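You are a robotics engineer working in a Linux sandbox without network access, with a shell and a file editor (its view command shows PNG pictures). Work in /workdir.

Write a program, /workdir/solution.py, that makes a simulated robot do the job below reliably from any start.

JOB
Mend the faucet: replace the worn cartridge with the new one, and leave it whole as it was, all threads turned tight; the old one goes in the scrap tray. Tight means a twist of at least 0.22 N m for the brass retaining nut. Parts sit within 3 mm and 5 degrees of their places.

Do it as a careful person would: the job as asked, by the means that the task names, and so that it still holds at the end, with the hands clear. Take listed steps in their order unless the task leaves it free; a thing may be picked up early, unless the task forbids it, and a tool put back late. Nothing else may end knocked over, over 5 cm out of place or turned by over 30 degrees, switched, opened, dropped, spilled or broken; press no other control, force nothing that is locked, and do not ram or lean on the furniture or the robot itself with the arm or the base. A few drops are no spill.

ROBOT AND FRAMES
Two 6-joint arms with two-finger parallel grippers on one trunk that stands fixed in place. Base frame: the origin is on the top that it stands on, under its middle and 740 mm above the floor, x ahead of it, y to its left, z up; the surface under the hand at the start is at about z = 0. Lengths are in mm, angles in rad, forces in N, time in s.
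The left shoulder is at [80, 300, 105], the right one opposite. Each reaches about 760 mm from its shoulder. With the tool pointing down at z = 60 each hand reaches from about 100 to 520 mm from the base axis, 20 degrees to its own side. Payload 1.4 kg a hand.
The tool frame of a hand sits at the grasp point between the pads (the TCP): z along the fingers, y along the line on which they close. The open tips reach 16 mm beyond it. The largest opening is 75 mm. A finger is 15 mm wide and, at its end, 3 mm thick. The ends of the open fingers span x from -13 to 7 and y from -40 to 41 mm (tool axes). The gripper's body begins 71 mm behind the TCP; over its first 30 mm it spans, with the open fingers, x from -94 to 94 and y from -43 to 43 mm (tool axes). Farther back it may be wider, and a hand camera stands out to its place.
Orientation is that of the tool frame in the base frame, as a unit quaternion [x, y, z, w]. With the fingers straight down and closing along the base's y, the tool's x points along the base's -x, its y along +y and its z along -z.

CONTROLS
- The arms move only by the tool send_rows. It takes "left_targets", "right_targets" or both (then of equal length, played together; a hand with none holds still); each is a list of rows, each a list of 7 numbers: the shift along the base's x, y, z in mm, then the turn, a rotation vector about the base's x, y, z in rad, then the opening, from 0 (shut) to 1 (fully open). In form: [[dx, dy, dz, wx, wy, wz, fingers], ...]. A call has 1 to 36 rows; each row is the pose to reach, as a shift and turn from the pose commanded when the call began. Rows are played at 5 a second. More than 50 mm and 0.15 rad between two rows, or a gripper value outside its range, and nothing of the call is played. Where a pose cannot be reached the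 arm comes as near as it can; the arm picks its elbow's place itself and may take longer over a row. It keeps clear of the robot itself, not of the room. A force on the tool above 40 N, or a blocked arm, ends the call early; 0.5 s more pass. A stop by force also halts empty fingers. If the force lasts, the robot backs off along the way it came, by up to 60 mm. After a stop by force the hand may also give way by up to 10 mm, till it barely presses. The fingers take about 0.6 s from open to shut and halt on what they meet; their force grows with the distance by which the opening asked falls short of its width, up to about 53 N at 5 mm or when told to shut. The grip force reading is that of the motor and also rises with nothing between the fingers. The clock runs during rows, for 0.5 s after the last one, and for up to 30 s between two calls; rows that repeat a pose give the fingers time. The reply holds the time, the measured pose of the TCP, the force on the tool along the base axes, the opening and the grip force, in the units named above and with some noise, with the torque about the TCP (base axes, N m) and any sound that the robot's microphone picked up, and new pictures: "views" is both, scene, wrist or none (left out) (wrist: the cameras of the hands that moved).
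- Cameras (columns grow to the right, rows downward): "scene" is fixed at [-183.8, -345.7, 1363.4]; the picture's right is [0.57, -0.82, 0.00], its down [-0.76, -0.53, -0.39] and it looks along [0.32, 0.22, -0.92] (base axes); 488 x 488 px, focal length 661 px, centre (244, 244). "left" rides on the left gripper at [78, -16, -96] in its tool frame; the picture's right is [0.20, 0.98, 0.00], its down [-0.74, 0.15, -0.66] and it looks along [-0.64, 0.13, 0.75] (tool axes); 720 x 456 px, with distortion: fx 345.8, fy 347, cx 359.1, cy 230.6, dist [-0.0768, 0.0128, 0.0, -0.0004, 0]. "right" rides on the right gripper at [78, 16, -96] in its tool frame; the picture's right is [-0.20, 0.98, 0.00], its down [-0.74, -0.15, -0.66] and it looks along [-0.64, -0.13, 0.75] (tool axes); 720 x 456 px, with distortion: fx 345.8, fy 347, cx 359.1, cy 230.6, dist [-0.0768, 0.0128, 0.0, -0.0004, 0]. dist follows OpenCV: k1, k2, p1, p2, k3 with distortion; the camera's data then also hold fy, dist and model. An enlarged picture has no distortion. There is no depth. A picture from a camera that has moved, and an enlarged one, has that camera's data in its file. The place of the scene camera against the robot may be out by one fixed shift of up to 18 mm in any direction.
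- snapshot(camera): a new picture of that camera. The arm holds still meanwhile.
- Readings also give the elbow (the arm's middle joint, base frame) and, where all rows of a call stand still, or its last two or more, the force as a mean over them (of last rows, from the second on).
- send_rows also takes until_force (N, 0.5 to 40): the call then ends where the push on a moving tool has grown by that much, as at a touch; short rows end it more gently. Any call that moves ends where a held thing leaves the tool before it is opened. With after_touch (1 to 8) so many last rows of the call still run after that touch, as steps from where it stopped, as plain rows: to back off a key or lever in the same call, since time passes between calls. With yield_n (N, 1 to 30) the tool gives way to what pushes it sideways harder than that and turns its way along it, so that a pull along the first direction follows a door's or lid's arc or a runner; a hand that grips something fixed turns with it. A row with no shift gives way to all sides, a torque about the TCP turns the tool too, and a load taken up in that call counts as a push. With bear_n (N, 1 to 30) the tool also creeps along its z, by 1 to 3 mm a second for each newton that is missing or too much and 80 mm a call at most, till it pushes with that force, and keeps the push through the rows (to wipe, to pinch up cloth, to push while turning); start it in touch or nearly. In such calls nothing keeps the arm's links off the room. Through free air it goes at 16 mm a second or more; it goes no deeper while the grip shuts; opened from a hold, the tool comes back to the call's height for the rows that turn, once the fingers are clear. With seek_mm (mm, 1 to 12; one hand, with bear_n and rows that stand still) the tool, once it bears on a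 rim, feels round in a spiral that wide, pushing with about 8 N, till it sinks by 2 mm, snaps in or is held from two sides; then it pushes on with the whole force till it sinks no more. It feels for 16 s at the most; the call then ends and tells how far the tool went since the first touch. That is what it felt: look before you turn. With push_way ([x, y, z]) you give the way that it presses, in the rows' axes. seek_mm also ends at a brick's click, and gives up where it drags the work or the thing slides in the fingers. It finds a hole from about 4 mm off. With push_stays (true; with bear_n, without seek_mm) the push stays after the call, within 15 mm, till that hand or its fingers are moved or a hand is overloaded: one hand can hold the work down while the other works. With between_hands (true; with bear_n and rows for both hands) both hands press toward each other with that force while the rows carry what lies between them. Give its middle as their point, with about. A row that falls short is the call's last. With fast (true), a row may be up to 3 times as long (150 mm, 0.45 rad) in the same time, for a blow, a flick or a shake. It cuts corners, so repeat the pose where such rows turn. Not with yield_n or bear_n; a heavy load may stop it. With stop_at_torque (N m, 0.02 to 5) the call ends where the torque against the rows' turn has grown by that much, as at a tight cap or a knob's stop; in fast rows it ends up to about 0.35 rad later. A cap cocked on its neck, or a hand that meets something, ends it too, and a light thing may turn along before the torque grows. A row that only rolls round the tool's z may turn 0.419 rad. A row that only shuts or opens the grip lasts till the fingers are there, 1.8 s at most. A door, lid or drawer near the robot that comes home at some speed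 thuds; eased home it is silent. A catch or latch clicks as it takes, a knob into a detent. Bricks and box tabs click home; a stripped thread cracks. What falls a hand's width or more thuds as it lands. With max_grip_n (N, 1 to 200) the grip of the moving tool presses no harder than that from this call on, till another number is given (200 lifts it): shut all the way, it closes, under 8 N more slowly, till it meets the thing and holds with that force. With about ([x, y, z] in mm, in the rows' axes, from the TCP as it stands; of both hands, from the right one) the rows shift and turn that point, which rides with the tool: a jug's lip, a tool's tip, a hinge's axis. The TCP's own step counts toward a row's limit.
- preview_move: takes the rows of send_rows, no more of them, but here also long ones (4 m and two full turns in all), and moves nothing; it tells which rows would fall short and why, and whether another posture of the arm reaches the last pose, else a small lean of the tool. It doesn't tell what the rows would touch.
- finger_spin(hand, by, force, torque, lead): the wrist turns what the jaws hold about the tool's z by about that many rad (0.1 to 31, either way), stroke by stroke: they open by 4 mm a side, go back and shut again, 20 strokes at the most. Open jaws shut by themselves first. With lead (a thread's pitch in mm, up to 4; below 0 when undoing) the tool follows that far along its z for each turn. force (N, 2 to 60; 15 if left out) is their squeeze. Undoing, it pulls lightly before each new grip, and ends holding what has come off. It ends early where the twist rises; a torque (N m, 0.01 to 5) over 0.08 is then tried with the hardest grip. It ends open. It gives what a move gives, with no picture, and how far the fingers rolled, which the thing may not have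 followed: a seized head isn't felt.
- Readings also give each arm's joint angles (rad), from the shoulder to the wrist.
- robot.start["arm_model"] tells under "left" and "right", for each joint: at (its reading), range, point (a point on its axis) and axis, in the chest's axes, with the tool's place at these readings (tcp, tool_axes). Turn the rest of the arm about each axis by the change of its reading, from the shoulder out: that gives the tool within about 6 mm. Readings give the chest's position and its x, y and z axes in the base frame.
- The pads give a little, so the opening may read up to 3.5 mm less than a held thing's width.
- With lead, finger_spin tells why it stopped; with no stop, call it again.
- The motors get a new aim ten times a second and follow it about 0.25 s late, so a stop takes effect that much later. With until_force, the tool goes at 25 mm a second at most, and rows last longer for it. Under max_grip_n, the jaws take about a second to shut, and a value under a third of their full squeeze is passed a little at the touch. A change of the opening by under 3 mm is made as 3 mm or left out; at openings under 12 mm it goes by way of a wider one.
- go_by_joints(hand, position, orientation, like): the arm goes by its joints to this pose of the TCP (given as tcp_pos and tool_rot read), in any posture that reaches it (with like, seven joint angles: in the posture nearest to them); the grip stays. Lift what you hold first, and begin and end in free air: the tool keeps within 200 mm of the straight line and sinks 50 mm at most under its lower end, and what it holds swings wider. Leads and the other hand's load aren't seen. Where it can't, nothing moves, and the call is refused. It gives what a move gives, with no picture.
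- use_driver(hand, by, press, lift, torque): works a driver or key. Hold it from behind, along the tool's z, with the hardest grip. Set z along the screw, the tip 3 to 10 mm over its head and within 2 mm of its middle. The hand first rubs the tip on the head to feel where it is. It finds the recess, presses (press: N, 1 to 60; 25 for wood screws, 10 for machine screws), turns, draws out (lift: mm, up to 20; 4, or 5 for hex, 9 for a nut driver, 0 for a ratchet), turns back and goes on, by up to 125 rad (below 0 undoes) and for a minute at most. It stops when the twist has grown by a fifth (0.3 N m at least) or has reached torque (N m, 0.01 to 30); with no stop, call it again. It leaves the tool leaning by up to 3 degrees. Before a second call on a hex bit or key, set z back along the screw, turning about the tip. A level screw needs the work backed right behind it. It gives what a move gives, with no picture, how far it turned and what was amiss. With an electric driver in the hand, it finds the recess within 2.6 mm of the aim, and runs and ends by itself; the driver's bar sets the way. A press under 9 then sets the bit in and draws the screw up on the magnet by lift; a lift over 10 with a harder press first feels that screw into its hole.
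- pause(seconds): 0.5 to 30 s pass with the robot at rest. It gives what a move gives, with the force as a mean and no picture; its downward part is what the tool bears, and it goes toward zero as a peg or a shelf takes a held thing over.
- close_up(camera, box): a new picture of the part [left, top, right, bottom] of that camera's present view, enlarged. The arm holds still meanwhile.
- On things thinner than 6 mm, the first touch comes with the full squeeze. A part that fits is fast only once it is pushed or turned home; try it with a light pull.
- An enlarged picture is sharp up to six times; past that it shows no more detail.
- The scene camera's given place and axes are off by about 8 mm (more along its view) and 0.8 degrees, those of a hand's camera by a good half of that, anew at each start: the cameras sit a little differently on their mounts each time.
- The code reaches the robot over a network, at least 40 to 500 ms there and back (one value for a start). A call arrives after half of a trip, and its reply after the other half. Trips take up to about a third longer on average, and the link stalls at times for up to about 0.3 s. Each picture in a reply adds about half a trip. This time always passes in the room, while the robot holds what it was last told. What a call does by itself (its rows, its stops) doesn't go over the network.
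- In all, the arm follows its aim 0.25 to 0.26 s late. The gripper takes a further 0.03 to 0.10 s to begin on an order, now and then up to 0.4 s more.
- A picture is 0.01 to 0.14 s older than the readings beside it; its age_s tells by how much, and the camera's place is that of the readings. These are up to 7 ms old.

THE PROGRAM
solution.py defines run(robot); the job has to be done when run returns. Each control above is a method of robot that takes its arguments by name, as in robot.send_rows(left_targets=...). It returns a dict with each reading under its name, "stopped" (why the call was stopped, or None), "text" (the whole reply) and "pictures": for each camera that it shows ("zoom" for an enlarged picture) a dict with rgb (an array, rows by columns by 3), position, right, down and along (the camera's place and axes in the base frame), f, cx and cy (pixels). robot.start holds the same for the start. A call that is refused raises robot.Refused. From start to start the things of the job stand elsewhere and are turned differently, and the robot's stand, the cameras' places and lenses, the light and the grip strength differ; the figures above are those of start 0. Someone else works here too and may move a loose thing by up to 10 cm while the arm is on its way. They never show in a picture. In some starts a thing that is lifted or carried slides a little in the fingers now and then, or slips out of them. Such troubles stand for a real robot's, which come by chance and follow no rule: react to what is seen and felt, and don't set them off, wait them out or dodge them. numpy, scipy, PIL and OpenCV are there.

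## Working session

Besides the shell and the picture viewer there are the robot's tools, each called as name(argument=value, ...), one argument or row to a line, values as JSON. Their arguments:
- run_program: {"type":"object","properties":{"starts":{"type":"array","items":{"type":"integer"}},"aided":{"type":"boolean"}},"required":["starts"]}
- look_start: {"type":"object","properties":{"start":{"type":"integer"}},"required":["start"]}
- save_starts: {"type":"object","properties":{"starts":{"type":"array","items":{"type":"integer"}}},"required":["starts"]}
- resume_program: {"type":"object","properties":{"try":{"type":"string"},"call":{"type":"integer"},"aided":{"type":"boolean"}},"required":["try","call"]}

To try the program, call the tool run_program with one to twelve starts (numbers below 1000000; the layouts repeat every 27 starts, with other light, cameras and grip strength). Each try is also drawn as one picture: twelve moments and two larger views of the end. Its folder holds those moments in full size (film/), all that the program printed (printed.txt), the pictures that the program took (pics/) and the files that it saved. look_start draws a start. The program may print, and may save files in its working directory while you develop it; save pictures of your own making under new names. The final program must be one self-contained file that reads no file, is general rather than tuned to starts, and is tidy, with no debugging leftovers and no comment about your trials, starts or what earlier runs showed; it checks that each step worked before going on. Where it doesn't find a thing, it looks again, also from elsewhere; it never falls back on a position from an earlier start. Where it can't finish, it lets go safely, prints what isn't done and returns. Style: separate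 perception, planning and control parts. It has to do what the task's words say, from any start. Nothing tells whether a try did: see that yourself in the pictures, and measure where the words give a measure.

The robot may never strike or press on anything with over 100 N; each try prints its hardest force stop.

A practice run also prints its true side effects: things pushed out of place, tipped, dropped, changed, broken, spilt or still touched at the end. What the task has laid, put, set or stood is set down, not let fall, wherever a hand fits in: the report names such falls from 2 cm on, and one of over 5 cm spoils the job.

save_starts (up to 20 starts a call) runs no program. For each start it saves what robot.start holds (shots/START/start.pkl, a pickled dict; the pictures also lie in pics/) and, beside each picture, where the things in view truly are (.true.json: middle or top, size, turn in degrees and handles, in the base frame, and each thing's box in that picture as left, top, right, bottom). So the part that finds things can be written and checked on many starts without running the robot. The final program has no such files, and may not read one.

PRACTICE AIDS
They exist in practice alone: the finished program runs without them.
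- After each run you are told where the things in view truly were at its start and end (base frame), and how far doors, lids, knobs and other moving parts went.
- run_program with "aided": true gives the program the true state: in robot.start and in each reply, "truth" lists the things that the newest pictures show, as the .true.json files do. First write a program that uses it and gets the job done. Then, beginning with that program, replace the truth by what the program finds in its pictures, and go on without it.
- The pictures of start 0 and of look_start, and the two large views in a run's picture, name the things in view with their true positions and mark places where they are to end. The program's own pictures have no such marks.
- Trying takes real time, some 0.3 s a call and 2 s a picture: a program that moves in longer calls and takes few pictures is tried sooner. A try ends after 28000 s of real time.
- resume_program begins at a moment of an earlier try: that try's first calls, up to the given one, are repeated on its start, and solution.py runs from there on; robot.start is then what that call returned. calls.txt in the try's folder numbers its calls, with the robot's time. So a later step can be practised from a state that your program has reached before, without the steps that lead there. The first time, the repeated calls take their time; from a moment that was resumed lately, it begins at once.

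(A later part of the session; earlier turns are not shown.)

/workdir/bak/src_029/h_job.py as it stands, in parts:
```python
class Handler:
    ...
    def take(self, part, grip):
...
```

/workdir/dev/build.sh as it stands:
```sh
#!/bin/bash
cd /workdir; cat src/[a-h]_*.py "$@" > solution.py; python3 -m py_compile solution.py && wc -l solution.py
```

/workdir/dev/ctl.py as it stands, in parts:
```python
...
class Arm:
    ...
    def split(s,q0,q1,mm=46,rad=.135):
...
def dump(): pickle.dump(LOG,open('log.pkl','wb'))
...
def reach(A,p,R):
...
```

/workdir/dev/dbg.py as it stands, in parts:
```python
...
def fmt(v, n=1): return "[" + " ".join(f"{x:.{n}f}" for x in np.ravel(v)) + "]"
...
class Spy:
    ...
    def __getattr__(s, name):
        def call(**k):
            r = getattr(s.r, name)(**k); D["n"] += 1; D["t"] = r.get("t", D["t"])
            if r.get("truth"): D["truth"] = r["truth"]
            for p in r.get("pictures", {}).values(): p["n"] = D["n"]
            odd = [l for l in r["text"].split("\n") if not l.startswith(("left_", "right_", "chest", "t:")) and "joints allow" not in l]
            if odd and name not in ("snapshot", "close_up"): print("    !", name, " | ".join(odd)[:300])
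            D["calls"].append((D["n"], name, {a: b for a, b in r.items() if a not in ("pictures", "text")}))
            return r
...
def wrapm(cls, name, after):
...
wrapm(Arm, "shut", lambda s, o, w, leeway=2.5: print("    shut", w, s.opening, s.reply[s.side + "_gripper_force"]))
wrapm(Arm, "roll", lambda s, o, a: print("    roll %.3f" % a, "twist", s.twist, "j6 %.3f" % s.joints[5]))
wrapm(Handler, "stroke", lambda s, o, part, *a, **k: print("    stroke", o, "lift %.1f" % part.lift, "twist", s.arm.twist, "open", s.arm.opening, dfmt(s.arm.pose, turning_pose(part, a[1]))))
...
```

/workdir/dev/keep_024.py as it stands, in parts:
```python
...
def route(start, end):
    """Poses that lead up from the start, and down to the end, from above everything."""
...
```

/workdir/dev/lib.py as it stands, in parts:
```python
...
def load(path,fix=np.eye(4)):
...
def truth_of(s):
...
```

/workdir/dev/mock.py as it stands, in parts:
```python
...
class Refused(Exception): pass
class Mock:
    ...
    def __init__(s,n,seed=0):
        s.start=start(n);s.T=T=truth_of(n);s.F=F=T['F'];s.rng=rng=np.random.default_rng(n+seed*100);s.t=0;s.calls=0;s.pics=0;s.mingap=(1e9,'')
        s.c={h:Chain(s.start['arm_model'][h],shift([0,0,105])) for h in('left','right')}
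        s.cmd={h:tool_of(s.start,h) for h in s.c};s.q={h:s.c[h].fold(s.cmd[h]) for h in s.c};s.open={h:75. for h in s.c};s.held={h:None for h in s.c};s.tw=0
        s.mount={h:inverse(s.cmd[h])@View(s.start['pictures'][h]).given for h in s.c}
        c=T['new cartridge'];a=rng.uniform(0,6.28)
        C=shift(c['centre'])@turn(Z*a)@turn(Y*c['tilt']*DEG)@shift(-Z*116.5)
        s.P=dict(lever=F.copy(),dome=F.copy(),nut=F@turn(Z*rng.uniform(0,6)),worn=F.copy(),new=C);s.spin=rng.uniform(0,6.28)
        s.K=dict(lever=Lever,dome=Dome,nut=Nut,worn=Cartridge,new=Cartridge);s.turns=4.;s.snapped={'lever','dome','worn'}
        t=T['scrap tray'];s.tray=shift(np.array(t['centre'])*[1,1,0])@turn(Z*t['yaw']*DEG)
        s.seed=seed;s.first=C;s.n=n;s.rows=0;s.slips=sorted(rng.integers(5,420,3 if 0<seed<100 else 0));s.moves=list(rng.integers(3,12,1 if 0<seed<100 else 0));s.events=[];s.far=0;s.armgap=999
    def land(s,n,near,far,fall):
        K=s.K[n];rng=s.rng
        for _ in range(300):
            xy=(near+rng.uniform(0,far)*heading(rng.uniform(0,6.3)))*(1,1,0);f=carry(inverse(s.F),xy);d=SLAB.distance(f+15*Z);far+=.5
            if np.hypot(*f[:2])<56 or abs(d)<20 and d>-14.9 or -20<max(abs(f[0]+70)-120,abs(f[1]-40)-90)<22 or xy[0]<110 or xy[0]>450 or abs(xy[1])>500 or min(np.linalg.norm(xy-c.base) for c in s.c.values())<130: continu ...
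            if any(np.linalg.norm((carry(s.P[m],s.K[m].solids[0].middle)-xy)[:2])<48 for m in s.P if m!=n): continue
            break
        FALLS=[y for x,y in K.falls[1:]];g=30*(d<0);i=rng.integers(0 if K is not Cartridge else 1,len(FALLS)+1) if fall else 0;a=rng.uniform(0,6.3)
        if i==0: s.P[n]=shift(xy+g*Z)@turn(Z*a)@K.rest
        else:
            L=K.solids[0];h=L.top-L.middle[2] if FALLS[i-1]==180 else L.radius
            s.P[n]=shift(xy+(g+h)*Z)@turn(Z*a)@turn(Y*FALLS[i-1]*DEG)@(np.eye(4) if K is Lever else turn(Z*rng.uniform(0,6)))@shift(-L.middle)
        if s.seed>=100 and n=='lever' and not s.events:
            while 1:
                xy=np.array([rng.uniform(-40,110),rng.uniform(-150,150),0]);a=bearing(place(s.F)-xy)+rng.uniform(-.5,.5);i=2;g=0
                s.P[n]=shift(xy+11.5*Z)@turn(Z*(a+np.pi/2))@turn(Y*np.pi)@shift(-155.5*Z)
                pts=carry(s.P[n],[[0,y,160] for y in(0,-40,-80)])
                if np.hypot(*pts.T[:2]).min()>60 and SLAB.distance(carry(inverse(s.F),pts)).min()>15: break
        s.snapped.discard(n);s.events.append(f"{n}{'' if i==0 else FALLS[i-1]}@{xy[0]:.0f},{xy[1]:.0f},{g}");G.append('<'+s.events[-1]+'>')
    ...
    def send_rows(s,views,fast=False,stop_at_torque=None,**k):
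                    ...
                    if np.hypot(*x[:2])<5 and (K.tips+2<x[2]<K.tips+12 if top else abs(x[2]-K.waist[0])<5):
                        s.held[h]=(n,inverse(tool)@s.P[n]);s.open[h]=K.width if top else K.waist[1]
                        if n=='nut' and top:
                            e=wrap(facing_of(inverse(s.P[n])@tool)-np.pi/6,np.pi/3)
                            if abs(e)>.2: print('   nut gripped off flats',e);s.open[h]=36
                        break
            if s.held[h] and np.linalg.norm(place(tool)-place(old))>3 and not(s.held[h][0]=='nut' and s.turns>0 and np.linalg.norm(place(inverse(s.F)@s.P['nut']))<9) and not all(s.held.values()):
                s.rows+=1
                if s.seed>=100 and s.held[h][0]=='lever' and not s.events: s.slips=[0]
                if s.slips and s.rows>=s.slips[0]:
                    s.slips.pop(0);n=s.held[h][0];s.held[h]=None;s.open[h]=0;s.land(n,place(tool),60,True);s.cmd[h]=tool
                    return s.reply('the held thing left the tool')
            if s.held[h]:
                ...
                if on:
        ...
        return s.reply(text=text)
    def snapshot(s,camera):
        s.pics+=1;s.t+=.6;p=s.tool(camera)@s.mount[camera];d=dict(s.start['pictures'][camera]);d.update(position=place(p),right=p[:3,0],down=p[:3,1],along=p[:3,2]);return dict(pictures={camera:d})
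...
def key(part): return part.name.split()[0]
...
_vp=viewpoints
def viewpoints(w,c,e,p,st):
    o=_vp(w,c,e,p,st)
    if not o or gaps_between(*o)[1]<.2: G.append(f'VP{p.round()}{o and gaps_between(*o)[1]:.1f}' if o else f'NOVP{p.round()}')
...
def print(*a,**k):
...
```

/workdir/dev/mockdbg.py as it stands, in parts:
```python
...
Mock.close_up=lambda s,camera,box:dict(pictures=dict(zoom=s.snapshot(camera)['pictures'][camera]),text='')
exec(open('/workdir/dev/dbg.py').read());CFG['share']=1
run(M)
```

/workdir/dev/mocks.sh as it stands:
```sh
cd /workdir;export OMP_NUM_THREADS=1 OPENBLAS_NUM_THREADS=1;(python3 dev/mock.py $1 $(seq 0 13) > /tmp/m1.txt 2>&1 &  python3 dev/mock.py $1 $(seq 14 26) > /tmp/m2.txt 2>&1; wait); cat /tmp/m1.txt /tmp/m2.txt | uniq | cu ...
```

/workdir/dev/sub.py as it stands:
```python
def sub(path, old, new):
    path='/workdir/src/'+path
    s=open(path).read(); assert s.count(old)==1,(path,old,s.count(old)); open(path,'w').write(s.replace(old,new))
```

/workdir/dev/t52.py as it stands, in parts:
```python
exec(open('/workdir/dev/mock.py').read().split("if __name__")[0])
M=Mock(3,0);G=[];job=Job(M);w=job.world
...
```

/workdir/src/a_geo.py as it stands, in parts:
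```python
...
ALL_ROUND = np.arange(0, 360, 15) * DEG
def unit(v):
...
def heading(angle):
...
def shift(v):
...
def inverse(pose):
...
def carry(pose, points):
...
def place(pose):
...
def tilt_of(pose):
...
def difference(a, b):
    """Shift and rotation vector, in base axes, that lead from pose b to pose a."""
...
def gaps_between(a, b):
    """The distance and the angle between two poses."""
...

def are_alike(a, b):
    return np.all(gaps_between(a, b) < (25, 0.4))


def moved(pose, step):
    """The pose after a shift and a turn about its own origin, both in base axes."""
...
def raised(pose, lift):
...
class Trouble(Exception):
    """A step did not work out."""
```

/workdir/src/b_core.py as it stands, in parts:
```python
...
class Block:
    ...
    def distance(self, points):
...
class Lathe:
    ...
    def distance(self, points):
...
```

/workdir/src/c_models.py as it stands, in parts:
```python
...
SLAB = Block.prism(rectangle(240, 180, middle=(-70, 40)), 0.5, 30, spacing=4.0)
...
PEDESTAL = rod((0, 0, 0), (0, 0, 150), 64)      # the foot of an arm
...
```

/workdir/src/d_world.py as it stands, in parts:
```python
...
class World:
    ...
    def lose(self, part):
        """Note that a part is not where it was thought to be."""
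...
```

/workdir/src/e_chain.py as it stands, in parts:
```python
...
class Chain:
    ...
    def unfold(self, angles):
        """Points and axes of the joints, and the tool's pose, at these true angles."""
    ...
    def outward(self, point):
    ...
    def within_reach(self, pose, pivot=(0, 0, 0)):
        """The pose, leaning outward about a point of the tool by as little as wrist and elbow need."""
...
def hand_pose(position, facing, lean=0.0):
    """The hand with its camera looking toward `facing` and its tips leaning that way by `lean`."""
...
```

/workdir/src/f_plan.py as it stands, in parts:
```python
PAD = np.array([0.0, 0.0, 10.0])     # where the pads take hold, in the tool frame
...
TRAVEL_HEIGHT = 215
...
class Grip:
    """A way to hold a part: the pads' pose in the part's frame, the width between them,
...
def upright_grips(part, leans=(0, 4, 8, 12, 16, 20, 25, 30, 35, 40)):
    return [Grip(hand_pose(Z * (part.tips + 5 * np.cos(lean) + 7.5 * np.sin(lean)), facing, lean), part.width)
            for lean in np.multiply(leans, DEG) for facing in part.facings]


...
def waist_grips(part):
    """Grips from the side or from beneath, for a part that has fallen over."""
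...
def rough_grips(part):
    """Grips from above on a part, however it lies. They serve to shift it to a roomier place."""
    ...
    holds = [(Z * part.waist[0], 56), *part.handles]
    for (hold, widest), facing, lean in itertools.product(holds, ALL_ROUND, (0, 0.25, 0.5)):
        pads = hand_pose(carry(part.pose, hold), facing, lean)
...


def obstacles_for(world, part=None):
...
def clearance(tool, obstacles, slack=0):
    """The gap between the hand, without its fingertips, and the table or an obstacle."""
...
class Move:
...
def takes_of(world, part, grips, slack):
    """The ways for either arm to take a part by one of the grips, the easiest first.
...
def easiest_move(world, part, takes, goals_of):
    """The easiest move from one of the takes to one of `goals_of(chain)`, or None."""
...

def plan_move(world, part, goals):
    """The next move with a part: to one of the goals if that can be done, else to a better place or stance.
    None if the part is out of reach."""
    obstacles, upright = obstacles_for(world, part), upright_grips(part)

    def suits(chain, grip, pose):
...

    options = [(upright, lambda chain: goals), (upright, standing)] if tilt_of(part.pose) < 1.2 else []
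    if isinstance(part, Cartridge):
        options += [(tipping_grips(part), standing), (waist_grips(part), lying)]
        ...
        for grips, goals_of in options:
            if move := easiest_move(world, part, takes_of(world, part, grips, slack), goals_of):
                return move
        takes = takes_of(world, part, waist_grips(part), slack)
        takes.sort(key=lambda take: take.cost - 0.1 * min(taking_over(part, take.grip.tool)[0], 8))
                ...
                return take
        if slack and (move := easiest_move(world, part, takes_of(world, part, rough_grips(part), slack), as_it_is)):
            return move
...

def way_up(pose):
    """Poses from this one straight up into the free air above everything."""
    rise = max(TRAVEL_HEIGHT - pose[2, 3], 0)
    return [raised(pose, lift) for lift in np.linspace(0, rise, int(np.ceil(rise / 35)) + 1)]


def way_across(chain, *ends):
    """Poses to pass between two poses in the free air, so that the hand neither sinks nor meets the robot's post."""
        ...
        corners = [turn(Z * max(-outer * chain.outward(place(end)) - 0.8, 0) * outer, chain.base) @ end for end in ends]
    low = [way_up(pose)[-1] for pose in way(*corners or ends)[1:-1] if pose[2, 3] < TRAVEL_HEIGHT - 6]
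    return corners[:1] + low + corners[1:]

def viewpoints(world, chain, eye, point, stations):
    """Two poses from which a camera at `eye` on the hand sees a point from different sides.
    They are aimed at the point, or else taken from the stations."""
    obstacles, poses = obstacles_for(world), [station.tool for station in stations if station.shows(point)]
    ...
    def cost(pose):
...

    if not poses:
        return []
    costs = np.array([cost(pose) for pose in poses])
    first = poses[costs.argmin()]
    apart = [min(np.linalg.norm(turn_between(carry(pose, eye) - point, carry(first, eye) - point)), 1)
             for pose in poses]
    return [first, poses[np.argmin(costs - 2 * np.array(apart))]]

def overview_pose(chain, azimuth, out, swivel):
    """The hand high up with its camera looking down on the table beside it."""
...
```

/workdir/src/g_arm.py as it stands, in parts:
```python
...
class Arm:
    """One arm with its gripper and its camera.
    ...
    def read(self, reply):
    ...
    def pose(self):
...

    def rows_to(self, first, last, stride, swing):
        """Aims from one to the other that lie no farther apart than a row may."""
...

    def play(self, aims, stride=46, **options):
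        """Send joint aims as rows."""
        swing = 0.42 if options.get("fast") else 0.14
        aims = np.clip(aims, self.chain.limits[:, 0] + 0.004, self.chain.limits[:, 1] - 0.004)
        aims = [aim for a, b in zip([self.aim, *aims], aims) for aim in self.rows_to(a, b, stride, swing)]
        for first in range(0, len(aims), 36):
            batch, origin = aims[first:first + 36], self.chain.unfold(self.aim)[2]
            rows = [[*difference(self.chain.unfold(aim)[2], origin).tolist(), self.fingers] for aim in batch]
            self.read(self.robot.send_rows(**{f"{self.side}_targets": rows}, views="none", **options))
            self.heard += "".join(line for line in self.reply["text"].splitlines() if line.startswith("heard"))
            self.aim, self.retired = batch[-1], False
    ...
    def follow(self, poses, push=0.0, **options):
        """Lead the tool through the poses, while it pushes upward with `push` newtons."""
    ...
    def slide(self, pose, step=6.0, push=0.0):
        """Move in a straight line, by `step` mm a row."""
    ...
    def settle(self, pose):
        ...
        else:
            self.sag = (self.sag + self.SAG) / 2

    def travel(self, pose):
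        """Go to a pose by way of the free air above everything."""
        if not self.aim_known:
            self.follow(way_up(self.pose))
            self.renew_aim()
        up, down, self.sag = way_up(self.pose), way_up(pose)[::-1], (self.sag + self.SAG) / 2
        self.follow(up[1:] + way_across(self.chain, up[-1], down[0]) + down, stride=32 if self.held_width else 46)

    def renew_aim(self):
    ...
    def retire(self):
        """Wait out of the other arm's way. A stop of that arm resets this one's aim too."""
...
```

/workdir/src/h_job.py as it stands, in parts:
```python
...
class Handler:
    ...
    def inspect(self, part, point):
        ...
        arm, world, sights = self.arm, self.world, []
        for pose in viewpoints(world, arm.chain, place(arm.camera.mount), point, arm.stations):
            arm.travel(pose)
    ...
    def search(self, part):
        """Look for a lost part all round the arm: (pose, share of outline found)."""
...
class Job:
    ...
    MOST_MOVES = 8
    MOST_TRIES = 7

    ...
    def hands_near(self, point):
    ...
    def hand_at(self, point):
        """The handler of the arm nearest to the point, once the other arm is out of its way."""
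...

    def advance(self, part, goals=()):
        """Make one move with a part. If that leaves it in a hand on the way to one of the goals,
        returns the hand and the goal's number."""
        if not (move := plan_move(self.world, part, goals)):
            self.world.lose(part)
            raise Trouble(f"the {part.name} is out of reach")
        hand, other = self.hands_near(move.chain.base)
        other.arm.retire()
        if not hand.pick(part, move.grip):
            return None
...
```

```bash
cd /workdir; cat > dev/e17.py <<'EOF'
exec(open('/workdir/dev/sub.py').read())
sub('a_geo.py','''def are_alike(a, b):
    return np.all(gaps_between(a, b) < (25, 0.4))''','''def are_alike(a, b, angle=0.4):
    return np.all(gaps_between(a, b) < (25, angle))''')
sub('f_plan.py','''    return [Grip(hand_pose(Z * (part.tips + 5 * np.cos(lean) + 7.5 * np.sin(lean)), facing, lean), part.width)''',
'''    return [Grip(hand_pose(Z * (part.tips + 5 * np.cos(lean) + 7.5 * abs(np.sin(lean))), facing, lean), part.width)''')
sub('f_plan.py','itertools.product(holds, ALL_ROUND, (0, 0.25, 0.5))','itertools.product(holds, ALL_ROUND, (0, 0.25, 0.5, -0.25, -0.5))')
sub('f_plan.py','''def plan_move(world, part, goals):
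    """The next move with a part: to one of the goals if that can be done, else to a better place or stance.
    None if the part is out of reach."""
    obstacles, upright = obstacles_for(world, part), upright_grips(part)
''','''def plan_move(world, part, goals, barred):
    """The next move with a part: to one of the goals if that can be done, else to a better place or stance.
    It is unlike the barred moves. None if the part is out of reach."""
    obstacles, upright, backward = obstacles_for(world, part), upright_grips(part), upright_grips(part, (-15, -28))

    def open_takes(grips, slack):
        return [take for take in takes_of(world, part, grips, slack) if not any(
            take.chain is move.chain and are_alike(take.grip.tool, move.grip.tool, 0.2) for move in barred)]
''')
sub('f_plan.py','''    options = [(upright, lambda chain: goals), (upright, standing)] if tilt_of(part.pose) < 1.2 else []
''','''    options = []
    if tilt_of(part.pose) < 1.2:
        options += [(upright, lambda chain: goals), (upright, standing), (backward, standing)]
''')
sub('f_plan.py','easiest_move(world, part, takes_of(world, part, grips, slack), goals_of)','easiest_move(world, part, open_takes(grips, slack), goals_of)')
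sub('f_plan.py','takes = takes_of(world, part, waist_grips(part), slack)','takes = open_takes(waist_grips(part), slack)')
sub('f_plan.py','easiest_move(world, part, takes_of(world, part, rough_grips(part), slack), as_it_is)','easiest_move(world, part, open_takes(rough_grips(part), slack), as_it_is)')
sub('f_plan.py','''def viewpoints(world''','''def route(chain, start, goal):
    """Poses that lead from one pose to another by way of the free air above everything."""
    up, down = way_up(start), way_up(goal)[::-1]
    return up[1:] + way_across(chain, up[-1], down[0]) + down


def viewpoints(world''')
sub('g_arm.py','''    def rows_to(self, first, last, stride, swing):''','''    def aims_between(self, first, last, stride, swing):''')
sub('g_arm.py','''    def play(self, aims, stride=46, **options):
        """Send joint aims as rows."""
        swing = 0.42 if options.get("fast") else 0.14
        aims = np.clip(aims, self.chain.limits[:, 0] + 0.004, self.chain.limits[:, 1] - 0.004)
        aims = [aim for a, b in zip([self.aim, *aims], aims) for aim in self.rows_to(a, b, stride, swing)]
        for first in range(0, len(aims), 36):
            batch, origin = aims[first:first + 36], self.chain.unfold(self.aim)[2]
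            rows = [[*difference(self.chain.unfold(aim)[2], origin).tolist(), self.fingers] for aim in batch]
            self.read(self.robot.send_rows(**{f"{self.side}_targets": rows}, views="none", **options))
''','''    def aims_through(self, aims, stride, swing):
        aims = np.clip(aims, self.chain.limits[:, 0] + 0.004, self.chain.limits[:, 1] - 0.004)
        return [aim for a, b in zip([self.aim, *aims], aims) for aim in self.aims_between(a, b, stride, swing)]

    def rows_for(self, aims):
        origin = self.chain.unfold(self.aim)[2]
        return [[*difference(self.chain.unfold(aim)[2], origin).tolist(), self.fingers] for aim in aims]

    def reaches(self, pose):
        """Ask the robot whether this arm can travel to a pose without meeting its body or the other arm."""
        try:
            poses = [self.chain.within_reach(each, PAD) for each in route(self.chain, self.pose, pose)]
            rows = np.array(self.rows_for(self.aims_through([*map(self.chain.joints_for, poses)], 100, 0.4)))
        except Trouble:
            return False
        for before, vector in zip(rows[:, 3:6], rows[1:, 3:6]):
            if np.linalg.norm(vector - before) > np.pi:     # a long row turns the way that its vector runs
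                vector -= 2 * np.pi * unit(vector)
        with suppress(self.robot.Refused):
            return "would meet" not in self.robot.preview_move(**{f"{self.side}_targets": rows.tolist()})["text"]
        return True

    def play(self, aims, stride=46, **options):
        """Send joint aims as rows."""
        aims = self.aims_through(aims, stride, 0.42 if options.get("fast") else 0.14)
        for first in range(0, len(aims), 36):
            batch = aims[first:first + 36]
            self.read(self.robot.send_rows(**{f"{self.side}_targets": self.rows_for(batch)}, views="none", **options))
''')
sub('g_arm.py','''        up, down, self.sag = way_up(self.pose), way_up(pose)[::-1], (self.sag + self.SAG) / 2
        self.follow(up[1:] + way_across(self.chain, up[-1], down[0]) + down, stride=32 if self.held_width else 46)
''','''        self.sag = (self.sag + self.SAG) / 2
        self.follow(route(self.chain, self.pose, pose), stride=32 if self.held_width else 46)
''')
sub('h_job.py','''        for pose in viewpoints(world, arm.chain, place(arm.camera.mount), point, arm.stations):''',
'''        for pose in filter(arm.reaches, viewpoints(world, arm.chain, place(arm.camera.mount), point, arm.stations)):''')
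sub('h_job.py','''    def advance(self, part, goals=()):
        """Make one move with a part. If that leaves it in a hand on the way to one of the goals,
        returns the hand and the goal's number."""
        if not (move := plan_move(self.world, part, goals)):
            self.world.lose(part)
            raise Trouble(f"the {part.name} is out of reach")
        hand, other = self.hands_near(move.chain.base)
        other.arm.retire()
''','''    def plan(self, part, goals):
        """The next move with a part that the robot can make without meeting itself."""
        barred = []
        while move := plan_move(self.world, part, goals, barred):
            if self.hand_at(move.chain.base).arm.reaches(part.pose @ move.grip.tool):
                return move
            barred.append(move)
        self.world.lose(part)
        raise Trouble(f"the {part.name} is out of reach")

    def advance(self, part, goals=()):
        """Make one move with a part. If that leaves it in a hand on the way to one of the goals,
        returns the hand and the goal's number."""
        move = self.plan(part, goals)
        hand, other = self.hands_near(move.chain.base)
''')
sub('h_job.py','MOST_TRIES = 7','MOST_TRIES = 10')
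EOF
python3 dev/e17.py; grep -n "rows_to\|plan_move" src/*.py dev/mock.py dev/dbg.py dev/off.py dev/mockdbg.py; sed -n 135,289p src/d_world.py
```

```text
src/f_plan.py:183:def plan_move(world, part, goals, barred):
src/h_job.py:392:        while move := plan_move(self.world, part, goals, barred):
        step = gain @ difference(seen @ self.TOP, self.steady @ self.TOP)
        self.covariance -= gain @ slope @ self.covariance
        for each, change in zip(self.chains, step[:-3].reshape(-1, 6)):
            each.offsets += change
        self.steady = moved(self.steady, [*step[-3:-1], 0, 0, 0, step[-1]])
        self.pose = sight.tool @ inverse(before) @ seen


class World:
    """All that is known of the things on the table."""

    SURE = 0.45     # share of a thing's outline that has to be found
    CLEAR = 0.65    # share that leaves no doubt
    FLOOR = -8      # a part that seems to lie lower than this is mistaken

    def __init__(self, chains):
        self.chains, self.faucet, self.table, self.tray = chains, Faucet(chains), Table(), None
        self.lever, self.dome = Lever("lever", CHROME, self.faucet), Dome("dome", CHROME, self.faucet)
        self.nut, self.worn = Nut("nut", BRASS, self.faucet), Cartridge("worn cartridge", BROWN, self.faucet)
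        self.new = Cartridge("new cartridge", BLUE, None)
        self.parts = [self.lever, self.dome, self.nut, self.worn, self.new]

    def bodies(self, without=()):
        """The faucet and the parts as (solids, pose)."""
        parts = [(part.solids, part.pose) for part in self.parts if part.carrier and part not in without]
        return parts + ([] if self.faucet in without else [(FAUCET, self.faucet.pose)])

    def assembly(self):
        """The parts that are known to sit in their very places, and their solids with the faucet's."""
        home = [part for part in (self.lever, self.dome, self.worn, self.new)
                if part.carrier is self.faucet and np.allclose(part.local, HOME)]
        return home, sum((part.solids for part in home), FAUCET)

    def is_on_faucet(self, point):
        x, y, z = carry(inverse(self.faucet.pose), point)
        return np.hypot(x, y) < 60 and z > 85

    def is_in_tray(self, point):
        return self.tray is not None and np.all(np.abs(carry(inverse(self.tray), point)) < (45, 65, 40))

    def is_free(self, point):
        """Whether the bulk of a part can be at this point."""
        gaps = [solid.distance(carry(inverse(pose), point)) for solids, pose in self.bodies() for solid in solids]
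        return self.is_on_faucet(point) or (point[2] > self.FLOOR and min(gaps) > -4)

    def found(self, part, pose):
        """Note where a lost part has turned up: loose, or back in its place."""
        local = inverse(self.faucet.pose) @ pose
        x, y, z = part.bulk_at(local) - part.bulk_at(HOME)
        if np.hypot(x, y) < 6 and abs(z) < 14 and tilt_of(local) < 0.15:
            part.seat(self.faucet, max(z, 0.1), yaw_of(local))
        else:
            part.put(self.table, pose)

    def lose(self, part):
        """Note that a part is not where it was thought to be."""
        if part.carrier is self.faucet:
            self.faucet.lost = True
        else:
            part.miss()

    def spot_faucet(self, sights):
        pose, share, sight = find_faucet(sights, self.assembly()[1])
        if share < self.SURE:
            raise Trouble("the faucet is not to be seen")
        self.faucet.restart(sight, pose)

    def map_table(self, sights):
        """Note the clutter and the tray, and about where the new cartridge is if that is not known."""
        self.table.taken, self.tray = clutter(sights), find_tray(sights)
        for spot in spots_in(np.any([coloured_cells(sight, BLUE) for sight in sights], 0))[:1]:
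            if not self.new.carrier:
                self.new.put(None, shift(spot) @ self.new.rest)

    def see_faucet(self, sight, rough=False):
        """Correct the faucet's pose and the arm's joint offsets. Returns whether it was seen."""
        (home, solids), expected = self.assembly(), self.faucet.steady
        others = self.bodies(without=[self.faucet, *home])
        fit = HOME, 0.0
        if not rough:
            fit = sight.locate(solids, [expected], 8, 4, [3, 3, 2, 0.015, 0.015, 0.02], others)
        if fit[1] < self.SURE:
            tilts = itertools.product((-4, 0, 4), (-4, 0, 4), (-8, -4, 0, 4, 8))
            guesses = [turn(np.multiply(tilt, DEG), place(expected @ Faucet.TOP)) @ expected for tilt in tilts]
            fit = sight.locate(solids, guesses, 36, 24, ROUGH, others, tries=6)
        if fit[1] >= self.SURE:
            self.faucet.update(sight, fit[0])
        return fit[1] >= self.SURE

    def see(self, part, sight):
        """Correct a part's pose. Returns whether it was seen about where it was thought to be."""
        if part.carrier is self.faucet:
            return self.see_faucet(sight)
        fit, swivels, others = (HOME, 0.0), [], self.bodies(without=[part])
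        if part.carrier is self.table:
            spread, swivels = [20, 20, 5, *part.wobble], part.swivels()
            fit = sight.locate(part.solids, part.guesses(part.pose, spread), 30, 8, spread, others)
        elif part.carrier.camera is sight.camera:
            spread = [2.5, 2.5, 2.5, 0.1, 0.1, min(part.wobble[2], 0.08)]
            fit = sight.locate(part.solids, part.guesses(part.pose, spread), 10, 8, spread, others)
        if fit[1] < self.CLEAR:
            spread = [20, 20, 12, 0.25, 0.25, part.wobble[2]]
            guesses = part.guesses(part.pose, spread) + swivels
            wider = sight.locate(part.solids, guesses, 30, 20, spread, others, tries=5)
            fit = wider if wider[1] > fit[1] + 0.04 else fit
        if seen := fit[1] >= self.SURE and part.bulk_at(fit[0])[2] > self.FLOOR:
            part.put(part.carrier, fit[0])
        return seen

    def gauge(self, part, sight):
        """How high a part on the faucet sits above its seat, and how it is turned there."""
        spread = [0.1, 0.1, 4, 0.005, 0.005, part.wobble[2]]
        level = self.faucet.pose @ turn(Z * yaw_of(part.local))
        guesses = [guess for lift in (0, 3, 6) for guess in part.guesses(raised(level, lift), spread)]
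        pose, share = sight.locate(part.solids, guesses, 0, 0, spread, self.bodies(without=[part]))
        if share < 0.7 * self.SURE:
            part.miss()
            raise Trouble(f"the {part.name} is not to be seen on the faucet")
        local = inverse(self.faucet.pose) @ pose
        return local[2, 3], yaw_of(local)

    def suspects(self, part, sight, earlier):
        """Points in a sight where a lost part may be, those nearest to where it was first."""
        view, cells = sight.views[0], coloured_cells(sight, part.colour) & (GRID[..., 0] < 500)
        if part is not self.new:
            cells &= changed_cells(sight, earlier)
        known = [*self.bodies(without=[self.faucet]), ([BODY, SPOUT], self.faucet.pose)]
        cells[cells] = ~hidden_by(known, GRID[cells], view.eye)
        points = []
        for pixel in map(view.project, spots_in(cells)):
            on_slab = SLAB.distance(carry(inverse(self.faucet.pose), view.at_height(pixel, 30) - Z)) < 0
            points.append(view.at_height(pixel, 18 + 30 * on_slab))
        return sorted(points, key=lambda point: np.linalg.norm(point - part.bulk))

    def identify(self, part, sights, point):
        """The likeliest pose of a lost part near a point, as two sights show it: (pose, share of outline found)."""
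        spread, others, fits = [15, 15, 15, 0.15, 0.15, part.wobble[2]], self.bodies(), [(None, 0.0)]
        for ways, doubt in ((part.falls, 0.0), (part.props, 0.04)):
            for way, (first, second) in itertools.product(ways, (sights, sights[::-1])):
                fit = first.locate(part.solids, part.stances(point, *way), 28, 20, spread, others, tries=2)
                check = second.locate(part.solids, fit[:1], 10, 10, spread, others)
                colour = max(sight.colour_share(part.colour, part.solids, fit[0], others) for sight in sights)
                bulk = part.bulk_at(pose := best_of([fit, check])[0])
                if colour > 0.3 and self.is_free(bulk) and any(sight.shows(bulk) for sight in sights):
                    misses = min(sum(np.linalg.norm(bulk - each) < 15 for each in part.missed), 3)
                    fits.append((pose, (fit[1] + check[1]) / 2 - doubt - 0.05 * misses))
            if best_of(fits)[1] > self.CLEAR + 0.05:
                break
        return best_of(fits)

    def novelty(self, part, pose, sight, earlier):
        """What it adds to a fit's share that its outline shows in a sight, and not in an earlier one from there."""
        now, then = (each.locate(part.solids, [pose], 10, 8, [8] * 3 + [0.05] * 3, self.bodies())[1]
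                     for each in (sight, earlier))
        return np.clip(0.4 * (now - then - 0.15), 0, 0.1)
```

```bash
cd /workdir; cat > dev/e18.py <<'EOF'
exec(open('/workdir/dev/sub.py').read())
sub('h_job.py','''        for pose in filter(arm.reaches, viewpoints(world, arm.chain, place(arm.camera.mount), point, arm.stations)):''',
'''        for pose in viewpoints(world, arm.chain, place(arm.camera.mount), point, arm.stations, arm.reaches):''')
sub('f_plan.py','''def viewpoints(world, chain, eye, point, stations):
    """Two poses from which a camera at `eye` on the hand sees a point from different sides.
    They are aimed at the point, or else taken from the stations."""''','''def viewpoints(world, chain, eye, point, stations, reaches):
    """Two poses that the arm `reaches`, from which a camera at `eye` on the hand sees a point from different sides.
    They are aimed at the point, or else taken from the stations."""''')
sub('f_plan.py','''    if not poses:
        return []
    costs = np.array([cost(pose) for pose in poses])
    first = poses[costs.argmin()]
''','''    def cheapest(prices, otherwise=None):
        return next((poses[i] for i in np.argsort(prices)[:30] if reaches(poses[i])), otherwise)

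    costs = np.array([cost(pose) for pose in poses])
    if (first := cheapest(costs)) is None:
        return []
''')
sub('f_plan.py','''    return [first, poses[np.argmin(costs - 2 * np.array(apart))]]''','''    return [first, cheapest(costs - 2 * np.array(apart), first)]''')
s=open('/workdir/dev/mock.py').read()
s=s.replace('''def viewpoints(w,c,e,p,st):
    o=_vp(w,c,e,p,st)''','''def viewpoints(w,c,e,p,st,r):
    o=_vp(w,c,e,p,st,r)''')
s=s.replace('''    def snapshot(s,camera):''','''    def preview_move(s,**k):
        (key,rows),=k.items();h=key.split('_')[0];s.calls+=1;s.t+=.3;rows=np.array(rows)
        if len(rows)>36 or len(rows)<1: G.append(f'ROWS{len(rows)}');raise Refused()
        assert np.linalg.norm(np.diff(np.r_[[np.zeros(3)],rows[:,3:6]],axis=0),axis=1).max()<1,rows
        g=min(clearance(raised(moved(s.cmd[h],row[:6]),0),[([PEDESTAL],shift(c.base)) for c in s.c.values()]) for row in rows)
        if g<4: G.append('BAR')
        return dict(text='would meet' if g<4 else 'every row is in reach')
    def snapshot(s,camera):''')
open('/workdir/dev/mock.py','w').write(s)
s=open('/workdir/dev/dbg.py').read()
s=s.replace('''            if odd and name not in ("snapshot", "close_up"): print''','''            if odd and name not in ("snapshot", "close_up") and "every row" not in r["text"]: print''')
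s=s.replace('''wrapm(Arm, "roll",''','''wrapm(Arm, "reaches", lambda s, o, pose: o or print("    BARRED", s.side, fmt(place(pose), 0), fmt(pose[:3, 2], 2)))
wrapm(Arm, "roll",''')
open('/workdir/dev/dbg.py','w').write(s)
EOF
python3 dev/e18.py; cat dev/lib.py | head -30; bash dev/build.sh; python3 dev/lint.py; bash dev/mocks.sh 1 400 > /tmp/mock.out; grep -c OK /tmp/mock.out; grep -v " OK " /tmp/mock.out | head -40; grep -o "BAR\|ROWS[0-9]*" /tmp/mock.out | sort | uniq -c
```

```text
import glob,json,pickle,time,os
for _f in sorted(glob.glob('/workdir/src/[a-h]_*.py')): exec(compile(open(_f).read(),_f,'exec'))
from PIL import Image
np.set_printoptions(precision=2,suppress=True,linewidth=200)
def picture(path):
    d=json.load(open(path.replace('.png','.json')));d['rgb']=np.array(Image.open(path).convert('RGB'));return d
def load(path,fix=np.eye(4)):
    v=View(picture(path));v.pose=fix@v.given;return v
def save(im,path='/workdir/v.png'): cv2.imwrite(path,im[...,::-1])
def overlay(view,bodies,others=(),k=1,gamma=.7,crop=None):
    im=cv2.resize((255*(view.rgb/255.)**gamma).astype(np.uint8),None,fx=k,fy=k,interpolation=cv2.INTER_CUBIC)
    cols=[(0,255,0),(255,0,255),(0,255,255),(255,255,0)]
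    for i,(s,p) in enumerate(bodies):
        m=carry_marks(p,visible_marks(s,p,view.eye,[b for j,b in enumerate(bodies) if j!=i]+list(others)))
        for u in view.project(m[:,:3]):
            if view.shows(u): cv2.circle(im,tuple((((u+.5)*k-.5)*16).round().astype(int)),12,cols[i%4],-1,cv2.LINE_AA,4)
    return im
def tile(ims,cols,scale=1):
    h=max(i.shape[0] for i in ims);w=max(i.shape[1] for i in ims)
    ims=[cv2.copyMakeBorder(i,0,h-i.shape[0],0,w-i.shape[1],0) for i in ims];ims+=[ims[0]*0]*(-len(ims)%cols)
    im=np.vstack([np.hstack(ims[i:i+cols]) for i in range(0,len(ims),cols)])
    return im if scale==1 else cv2.resize(im,None,fx=scale,fy=scale,interpolation=cv2.INTER_AREA)
def start(s): return pickle.load(open(f'/workdir/shots/{s}/start.pkl','rb'))
def tool_of(r,h):
    T=shift(r[h+'_tcp_pos']);T[:3,:3]=Rotation.from_quat(r[h+'_tool_rot']).as_matrix();return T
def truth_of(s):
    T={}
    for c in('scene','left','right'):
        for t in json.load(open(f'/workdir/shots/{s%27}/pics/000_{c}.true.json'))['things']: T.setdefault(t['name'],t)
    f=T['old kitchen faucet'];a=np.radians(f['yaw']);T['F']=shift(np.array(f['centre'])*[1,1,0])@turn(Z*a)@shift([72.5,-40,0])
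2192 solution.py
unused run
unused local edges {'eye'}
2192 lines; longest 120
27
   put the new cartridge in : Trouble: the new cartridge is not to be seen on the faucet.
   put the new cartridge in : Trouble: the new cartridge is not to be seen on the faucet.
   put the new cartridge in : Trouble: the new cartridge is not to be seen on the faucet.
   put the new cartridge in : Trouble: the new cartridge is not to be seen on the faucet.
   put the new cartridge in : Trouble: the new cartridge is not to be seen on the faucet.
```

```bash
cd /workdir; cat > dev/x5.py <<'EOF'


import pickle, re, time
def run(robot):
    old, _ = pickle.load(open("/workdir/runs/039_start0/x4.pkl", "rb"))
    right, left = Arm(robot, "right"), Arm(robot, "left")
    for arm in (right, left):
        arm.slide(hand_pose(arm.chain.base + (270, 0, 170), 0), step=40); arm.retire()
    rng, out, texts = np.random.default_rng(0), [], []
    class Spy:
        Refused = robot.Refused
        def __getattr__(s, name):
            def call(**k):
                try: r = getattr(robot, name)(**k)
                except robot.Refused as e: texts.append("REFUSED " + str(e)); raise
                texts.append(r["text"]); return r
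            return call
    right.robot = Spy()
    old = [o for o in old if o[0] == "right" and o[5] != "no way"]
    for az, swivel in ((-0.5, 0), (-1.0, -1.57), (0.9, 1.57)):
        right.travel(overview_pose(right.chain, az, 240, swivel))
        for i in rng.choice(len(old), 70, replace=False):
            side, p, f, l, poses, t = old[i]; texts.append("none"); t0 = time.time()
            ok = right.reaches(poses[-2]); out.append((az, i, ok, texts[-1], t, time.time() - t0))
    pickle.dump(out, open("x5.pkl", "wb"))
EOF
bash dev/build.sh dev/x5.py
```

```text
2217 solution.py
```

run_program(
  starts=[0],
  aided=true,
)

```text
start 0: the program ran to its end; ended at 63 s after 224 calls; force stops 0; side effects: none; picture: runs/040_start0/film.png
truly, at the start (base frame, mm): old kitchen faucet middle [222.0, -81.0, 64.0], turned -83.0 degrees; new cartridge middle [321.0, -406.0, 38.0], turned -43.0 degrees; chrome dome middle [191.0, -158.0, 129.0], turned -83.0 degrees; faucet lever middle [158.0, -162.0, 155.0], turned -83.0 degrees; faucet scrap top [295.0, 271.0, 4.0], turned -125.0 degrees; scrap tray middle [295.0, 271.0, 15.0], turned -125.0 degrees; spare part board middle [281.0, -294.0, 8.0], turned -99.0 degrees; leaflet middle [551.0, 87.0, 133.0], turned -89.0 degrees; work light cord middle [819.0, -386.0, 52.0]
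truly, at the end (base frame, mm): old kitchen faucet middle [222.0, -81.0, 64.0], turned -83.0 degrees; new cartridge middle [321.0, -406.0, 38.0], turned -43.0 degrees; chrome dome middle [191.0, -158.0, 129.0], turned -83.0 degrees; faucet lever middle [158.0, -162.0, 155.0], turned -83.0 degrees; faucet scrap top [295.0, 271.0, 4.0], turned -125.0 degrees; scrap tray middle [295.0, 271.0, 15.0], turned -125.0 degrees; spare part board middle [281.0, -294.0, 8.0], turned -99.0 degrees; leaflet middle [551.0, 87.0, 133.0], turned -89.0 degrees
```

```bash
cd /workdir; cat > dev/t84.py <<'EOF'
import pickle,re,collections
out=pickle.load(open('/workdir/runs/040_start0/x5.pkl','rb'))
c=collections.Counter()
def kind(t):
    m=re.search(r'fall short: row ([\d, ]+) \(row (\d+): (.*?);',t)
    return re.sub(r'\d','#',m[3]) if m else t[:60]
for az,i,ok,t,old,dt in out:
    k=kind(old); m=re.search(r'\(row (\d+)',old)
    if m and int(m[1])>=16: k='ok (last row only)'
    c[az,ok,kind(t),k]+=1
for k,v in sorted(c.items()): print(v,k)
print(sum(o[5] for o in out)/len(out))
for az,i,ok,t,old,dt in out:
    if not ok and 'every' in old or 'joint' in t: print(az,i,t[:200])
EOF
python3 dev/t84.py
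```

```text
3 (-1.0, False, "the arm would meet the robot's body", 'joint # at its end (# is at the shoulder)')
27 (-1.0, False, "the arm would meet the robot's body", "the arm would meet the robot's body")
38 (-1.0, True, 'every row is in reach', 'every row is in reach')
1 (-1.0, True, 'every row is in reach', 'joint # at its end (# is at the shoulder)')
1 (-1.0, True, 'every row is in reach', 'ok (last row only)')
25 (-0.5, False, "the arm would meet the robot's body", "the arm would meet the robot's body")
42 (-0.5, True, 'every row is in reach', 'every row is in reach')
1 (-0.5, True, 'every row is in reach', 'joint # at its end (# is at the shoulder)')
2 (-0.5, True, 'every row is in reach', 'ok (last row only)')
27 (0.9, False, "the arm would meet the robot's body", "the arm would meet the robot's body")
37 (0.9, True, 'every row is in reach', 'every row is in reach')
5 (0.9, True, 'every row is in reach', 'joint # at its end (# is at the shoulder)')
1 (0.9, True, 'every row is in reach', "the arm would meet the robot's body")
0.6305157570611863
```

```bash
cd /workdir; python3 - <<'EOF'
s=open('dev/mock.py').read()
s=s.replace("        if s.seed>=100 and n=='lever' and not s.events:","""        if s.seed>=200:
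            b=min((c.base for c in s.c.values()),key=lambda b:np.linalg.norm(b-near))
            for _ in range(300):
                xy=b+rng.uniform(115,145)*heading(rng.uniform(-1.2,1.2))
                if SLAB.distance(carry(inverse(s.F),xy+15*Z))>35 and all(np.linalg.norm((carry(s.P[m],s.K[m].solids[0].middle)-xy)[:2])>60 for m in s.P if m!=n): break
            s.P[n]=shift((xy-carry(s.P[n],K.solids[0].middle))*(1,1,0)-g*Z)@s.P[n];g=0
        if 200>s.seed>=100 and n=='lever' and not s.events:""")
s=s.replace("if s.seed>=100 and s.held[h][0]=='lever'","if 200>s.seed>=100 and s.held[h][0]=='lever'")
s=s.replace("3 if 0<seed<100 else 0","3 if 0<seed<100 else seed>=200").replace("1 if 0<seed<100 else 0","1 if 0<seed<100 or seed>=200 else 0")
s=s.replace("rng.integers(5,420,3 if 0<seed<100 else seed>=200)","rng.integers(5,420,3 if 0<seed<100 else int(seed>=200))")
s=s.replace("if g<4: G.append('BAR')\n        return dict(text='would meet' if g<4 else","no=g<(15 if abs(moved(s.cmd[h],rows[-1][:6])[2,2])>.95 else 0)\n        if no: G.append('BAR')\n        return dict(text='would meet' if no else")
open('dev/mock.py','w').write(s)
EOF
bash dev/mocks.sh 200 420 > /tmp/mock.out; grep -c " OK " /tmp/mock.out; grep -v " OK " /tmp/mock.out | head -40; grep -o "BAR\|ROWS[0-9]*" /tmp/mock.out | sort | uniq -c; echo '{}' > dev/cfg.json; cat dev/mockdbg.py; python3 dev/mockdbg.py | tail -3; bash dev/build.sh dev/dbg.py
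```

```text
21
   put the new cartridge in : Trouble: the new cartridge is not to be seen on the faucet.
   take the dome off :    nut gripped off flats 0.206073249430759
   put the new cartridge in : Trouble: a pose is out of reach.
   put the new cartridge in : Stopped: a pose is out of reach. Not done: put the new cartridge in, screw the nut on tight, put the dome on, put the lever on, see the worn cartridge in the tray.
4 FAIL 58s t=628 20.7 444 142 rn54 (280,-420) rl12 (215,-490) rd4 (376,-192) (344,-492) lw16 <worn90@191,328,0> lw60 (282,418) lw54 (280,420) lw0 (288,294) <new@179,-292,0> BAR BAR BAR BAR BAR BAR BAR BAR BAR BAR BAR BAR BAR BAR BAR rn28 (288,-416) (288,-416) (288,-416) (288,-416) (288,-416) (288,-416) (288,-416) (288,-416) (288,-416) (288,-416)
   screw the nut on tight : Trouble: a pose is out of reach.
   screw the nut on tight : Stopped: a pose is out of reach. Not done: screw the nut on tight, put the dome on, put the lever on, see the worn cartridge in the tray.
9 FAIL 12s t=577 2.2 487 85 rn54 (240,-472) rl20 (164,-529) rd8 (256,-568) (320,-504) <nut180@108,-416,0> <nut@187,-306,0> lw35 (262,251) rn8 rn20 (256,-480) (256,-480) (256,-480) (256,-480) (256,-480) (256,-480) (256,-480) (256,-480) (256,-480) (256,-480)
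   put the new cartridge in : Trouble: a pose is out of reach.
   put the new cartridge in : Stopped: a pose is out of reach. Not done: put the new cartridge in, screw the nut on tight, put the dome on, put the lever on, see the worn cartridge in the tray.
14 FAIL 48s t=659 18.7 403 133 rn90 (274,-103) rn54 <new90@170,-262,0> rn63 (188,-120) rn90 (274,-103) rn54 (188,-120) rl16 (354,-117) ld8 (272,432) (204,504) lw8 (349,313) <new@174,-319,0> BAR BAR BAR BAR BAR BAR BAR BAR BAR BAR BAR rn28 (188,-120) (188,-120) (188,-120) (188,-120) (188,-120) (188,-120) (188,-120) (188,-120) (188,-120) (188,-120)
   take the lever off : Trouble: the fingers missed the lever.
   take the worn cartridge out : Trouble: the worn cartridge is out of reach.
   take the worn cartridge out : Stopped: the worn cartridge is out of reach. Not done: take the worn cartridge out, put the new cartridge in, screw the nut on tight, put the dome on, put the lever on, see the worn cartridge in the tray.
22 FAIL 14s t=507 23.8 451 232 rl12 (290,-390) rd8 (236,-476) (332,-480) lw12 <worn90@115,190,0>
   put the new cartridge in : Trouble: the new cartridge is not to be seen on the faucet.
   put the new cartridge in : Trouble: a pose is out of reach.
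   put the new cartridge in : Stopped: a pose is out of reach. Not done: put the new cartridge in, screw the nut on tight, put the dome on, put the lever on, see the worn cartridge in the tray.
24 FAIL 12s t=514 17.6 451 108 rl16 (214,-490) rd4 (268,-280) (360,-456) lw25 (298,219) rn8 <new90@141,-385,0> rn60 (359,-50) (141,-385) (141,-385) (141,-385) (141,-385) (141,-385) (141,-385) (141,-385) (141,-385)
   take the worn cartridge out : Trouble: a pose is out of reach.
   take the worn cartridge out : Stopped: a pose is out of reach. Not done: take the worn cartridge out, put the new cartridge in, screw the nut on tight, put the dome on, put the lever on, see the worn cartridge in the tray.
25 FAIL 46s t=494 24.3 427 163 rl16 (302,-243) rd4 (216,-512) (312,-532) lw16 (386,213) <worn90@173,339,0> lw60 (305,354) <worn@171,347,0> BAR BAR BAR BAR BAR BAR BAR BAR BAR BAR BAR BAR BAR BAR BAR BAR lw28 (304,356) (304,356) (304,356) (304,356) (304,356) (304,356) (304,356) (304,356) (304,356)
     99 BAR
import sys
exec(open('/workdir/dev/mock.py').read().split("_att=Job.attempt")[0])
os.makedirs('/tmp/md',exist_ok=True);G=[];M=Mock(3,0);_t=M.taken();M.taken=lambda:_t;os.chdir('/tmp/md')
_sr=Mock.send_rows
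def sr(s,**k):
    h=[x for x in k if 'targets' in x][0][:-8];held=s.held[h];r=_sr(s,**k)
    if held and not s.held[h] and s.tool(h)[2,3]>140 and not all(s.open[x]<60 for x in s.c) and np.linalg.norm(place(inverse(s.F)@s.P[held[0]]))>12 and not any(s.held.values()): s.land(held[0],place(s.tool(h)),40,True)
    return r
Mock.send_rows=sr
_sn=Mock.snapshot;Mock.snapshot=lambda s,camera:dict(_sn(s,camera),text='')
Mock.close_up=lambda s,camera,box:dict(pictures=dict(zoom=s.snapshot(camera)['pictures'][camera]),text='')
exec(open('/workdir/dev/dbg.py').read());CFG['share']=1
run(M)
10/10 troubles 0 tests 0 bugs 0 t=837 real 14
2324 solution.py
```

```bash
cd /workdir; grep -n "way_up" src/*.py; cat > dev/e19.py <<'EOF'
exec(open('/workdir/dev/sub.py').read())
sub('f_plan.py','''def way_up(pose):
    """Poses from this one straight up into the free air above everything."""
    rise = max(TRAVEL_HEIGHT - pose[2, 3], 0)
    return [raised(pose, lift) for lift in np.linspace(0, rise, int(np.ceil(rise / 35)) + 1)]
''','''def way_up(chain, pose):
    """Poses from this one straight up into the free air above everything. Close to the arm's foot they bend outward."""
    rise, out = max(TRAVEL_HEIGHT - pose[2, 3], 0), (place(pose) - chain.base) * (1, 1, 0)
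    away = unit(out) * max(165 - np.linalg.norm(out), 0)
    return [shift(Z * rise * share + away * share ** 2) @ pose for share in np.linspace(0, 1, int(np.ceil(rise / 35)) + 1)]
''')
sub('f_plan.py','''    return [shift(Z * rise * share + away * share ** 2) @ pose for share in np.linspace(0, 1, int(np.ceil(rise / 35)) + 1)]
''','''    shares = np.linspace(0, 1, int(np.ceil(rise / 35)) + 1)
    return [shift(Z * rise * share + away * share ** 2) @ pose for share in shares]
''')
sub('f_plan.py','low = [way_up(pose)[-1]','low = [way_up(chain, pose)[-1]')
sub('f_plan.py','way_up(start), way_up(goal)[::-1]','way_up(chain, start), way_up(chain, goal)[::-1]')
sub('g_arm.py','self.follow(way_up(self.pose))','self.follow(way_up(self.chain, self.pose))')
EOF
python3 dev/e19.py; python3 - <<'EOF'
exec(open('/workdir/dev/lib.py').read())
print(sorted(round(min(np.linalg.norm(place(truth_of(n)['F'])-[60,s*300,0]) for s in (1,-1))) for n in range(27)))
EOF
bash dev/mocks.sh 200 420 > /tmp/mock.out; grep -c " OK " /tmp/mock.out; grep -v " OK " /tmp/mock.out | head -40; grep -o "BAR\|ROWS[0-9]*" /tmp/mock.out | sort | uniq -c
```

```text
src/f_plan.py:279:def way_up(pose):
src/f_plan.py:294:    low = [way_up(pose)[-1] for pose in way(*corners or ends)[1:-1] if pose[2, 3] < TRAVEL_HEIGHT - 6]
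src/f_plan.py:300:    up, down = way_up(start), way_up(goal)[::-1]
src/g_arm.py:133:            self.follow(way_up(self.pose))
[170, 181, 185, 193, 194, 230, 236, 239, 242, 252, 256, 257, 258, 265, 285, 290, 292, 301, 301, 305, 308, 313, 329, 334, 341, 342, 344]
26
   put the new cartridge in : Trouble: the new cartridge is not to be seen on the faucet.
   take the dome off :    nut gripped off flats 0.206073249430759
   take the lever off : Trouble: the fingers missed the lever.
   take the worn cartridge out : Trouble: the worn cartridge is out of reach.
   take the worn cartridge out : Stopped: the worn cartridge is out of reach. Not done: take the worn cartridge out, put the new cartridge in, screw the nut on tight, put the dome on, put the lever on, see the worn cartridge in the tray.
22 FAIL 15s t=507 23.8 451 232 rl12 (290,-390) rd8 (236,-476) (332,-480) lw12 <worn90@115,190,0>
   put the new cartridge in : Trouble: the new cartridge is not to be seen on the faucet.
     86 BAR
```

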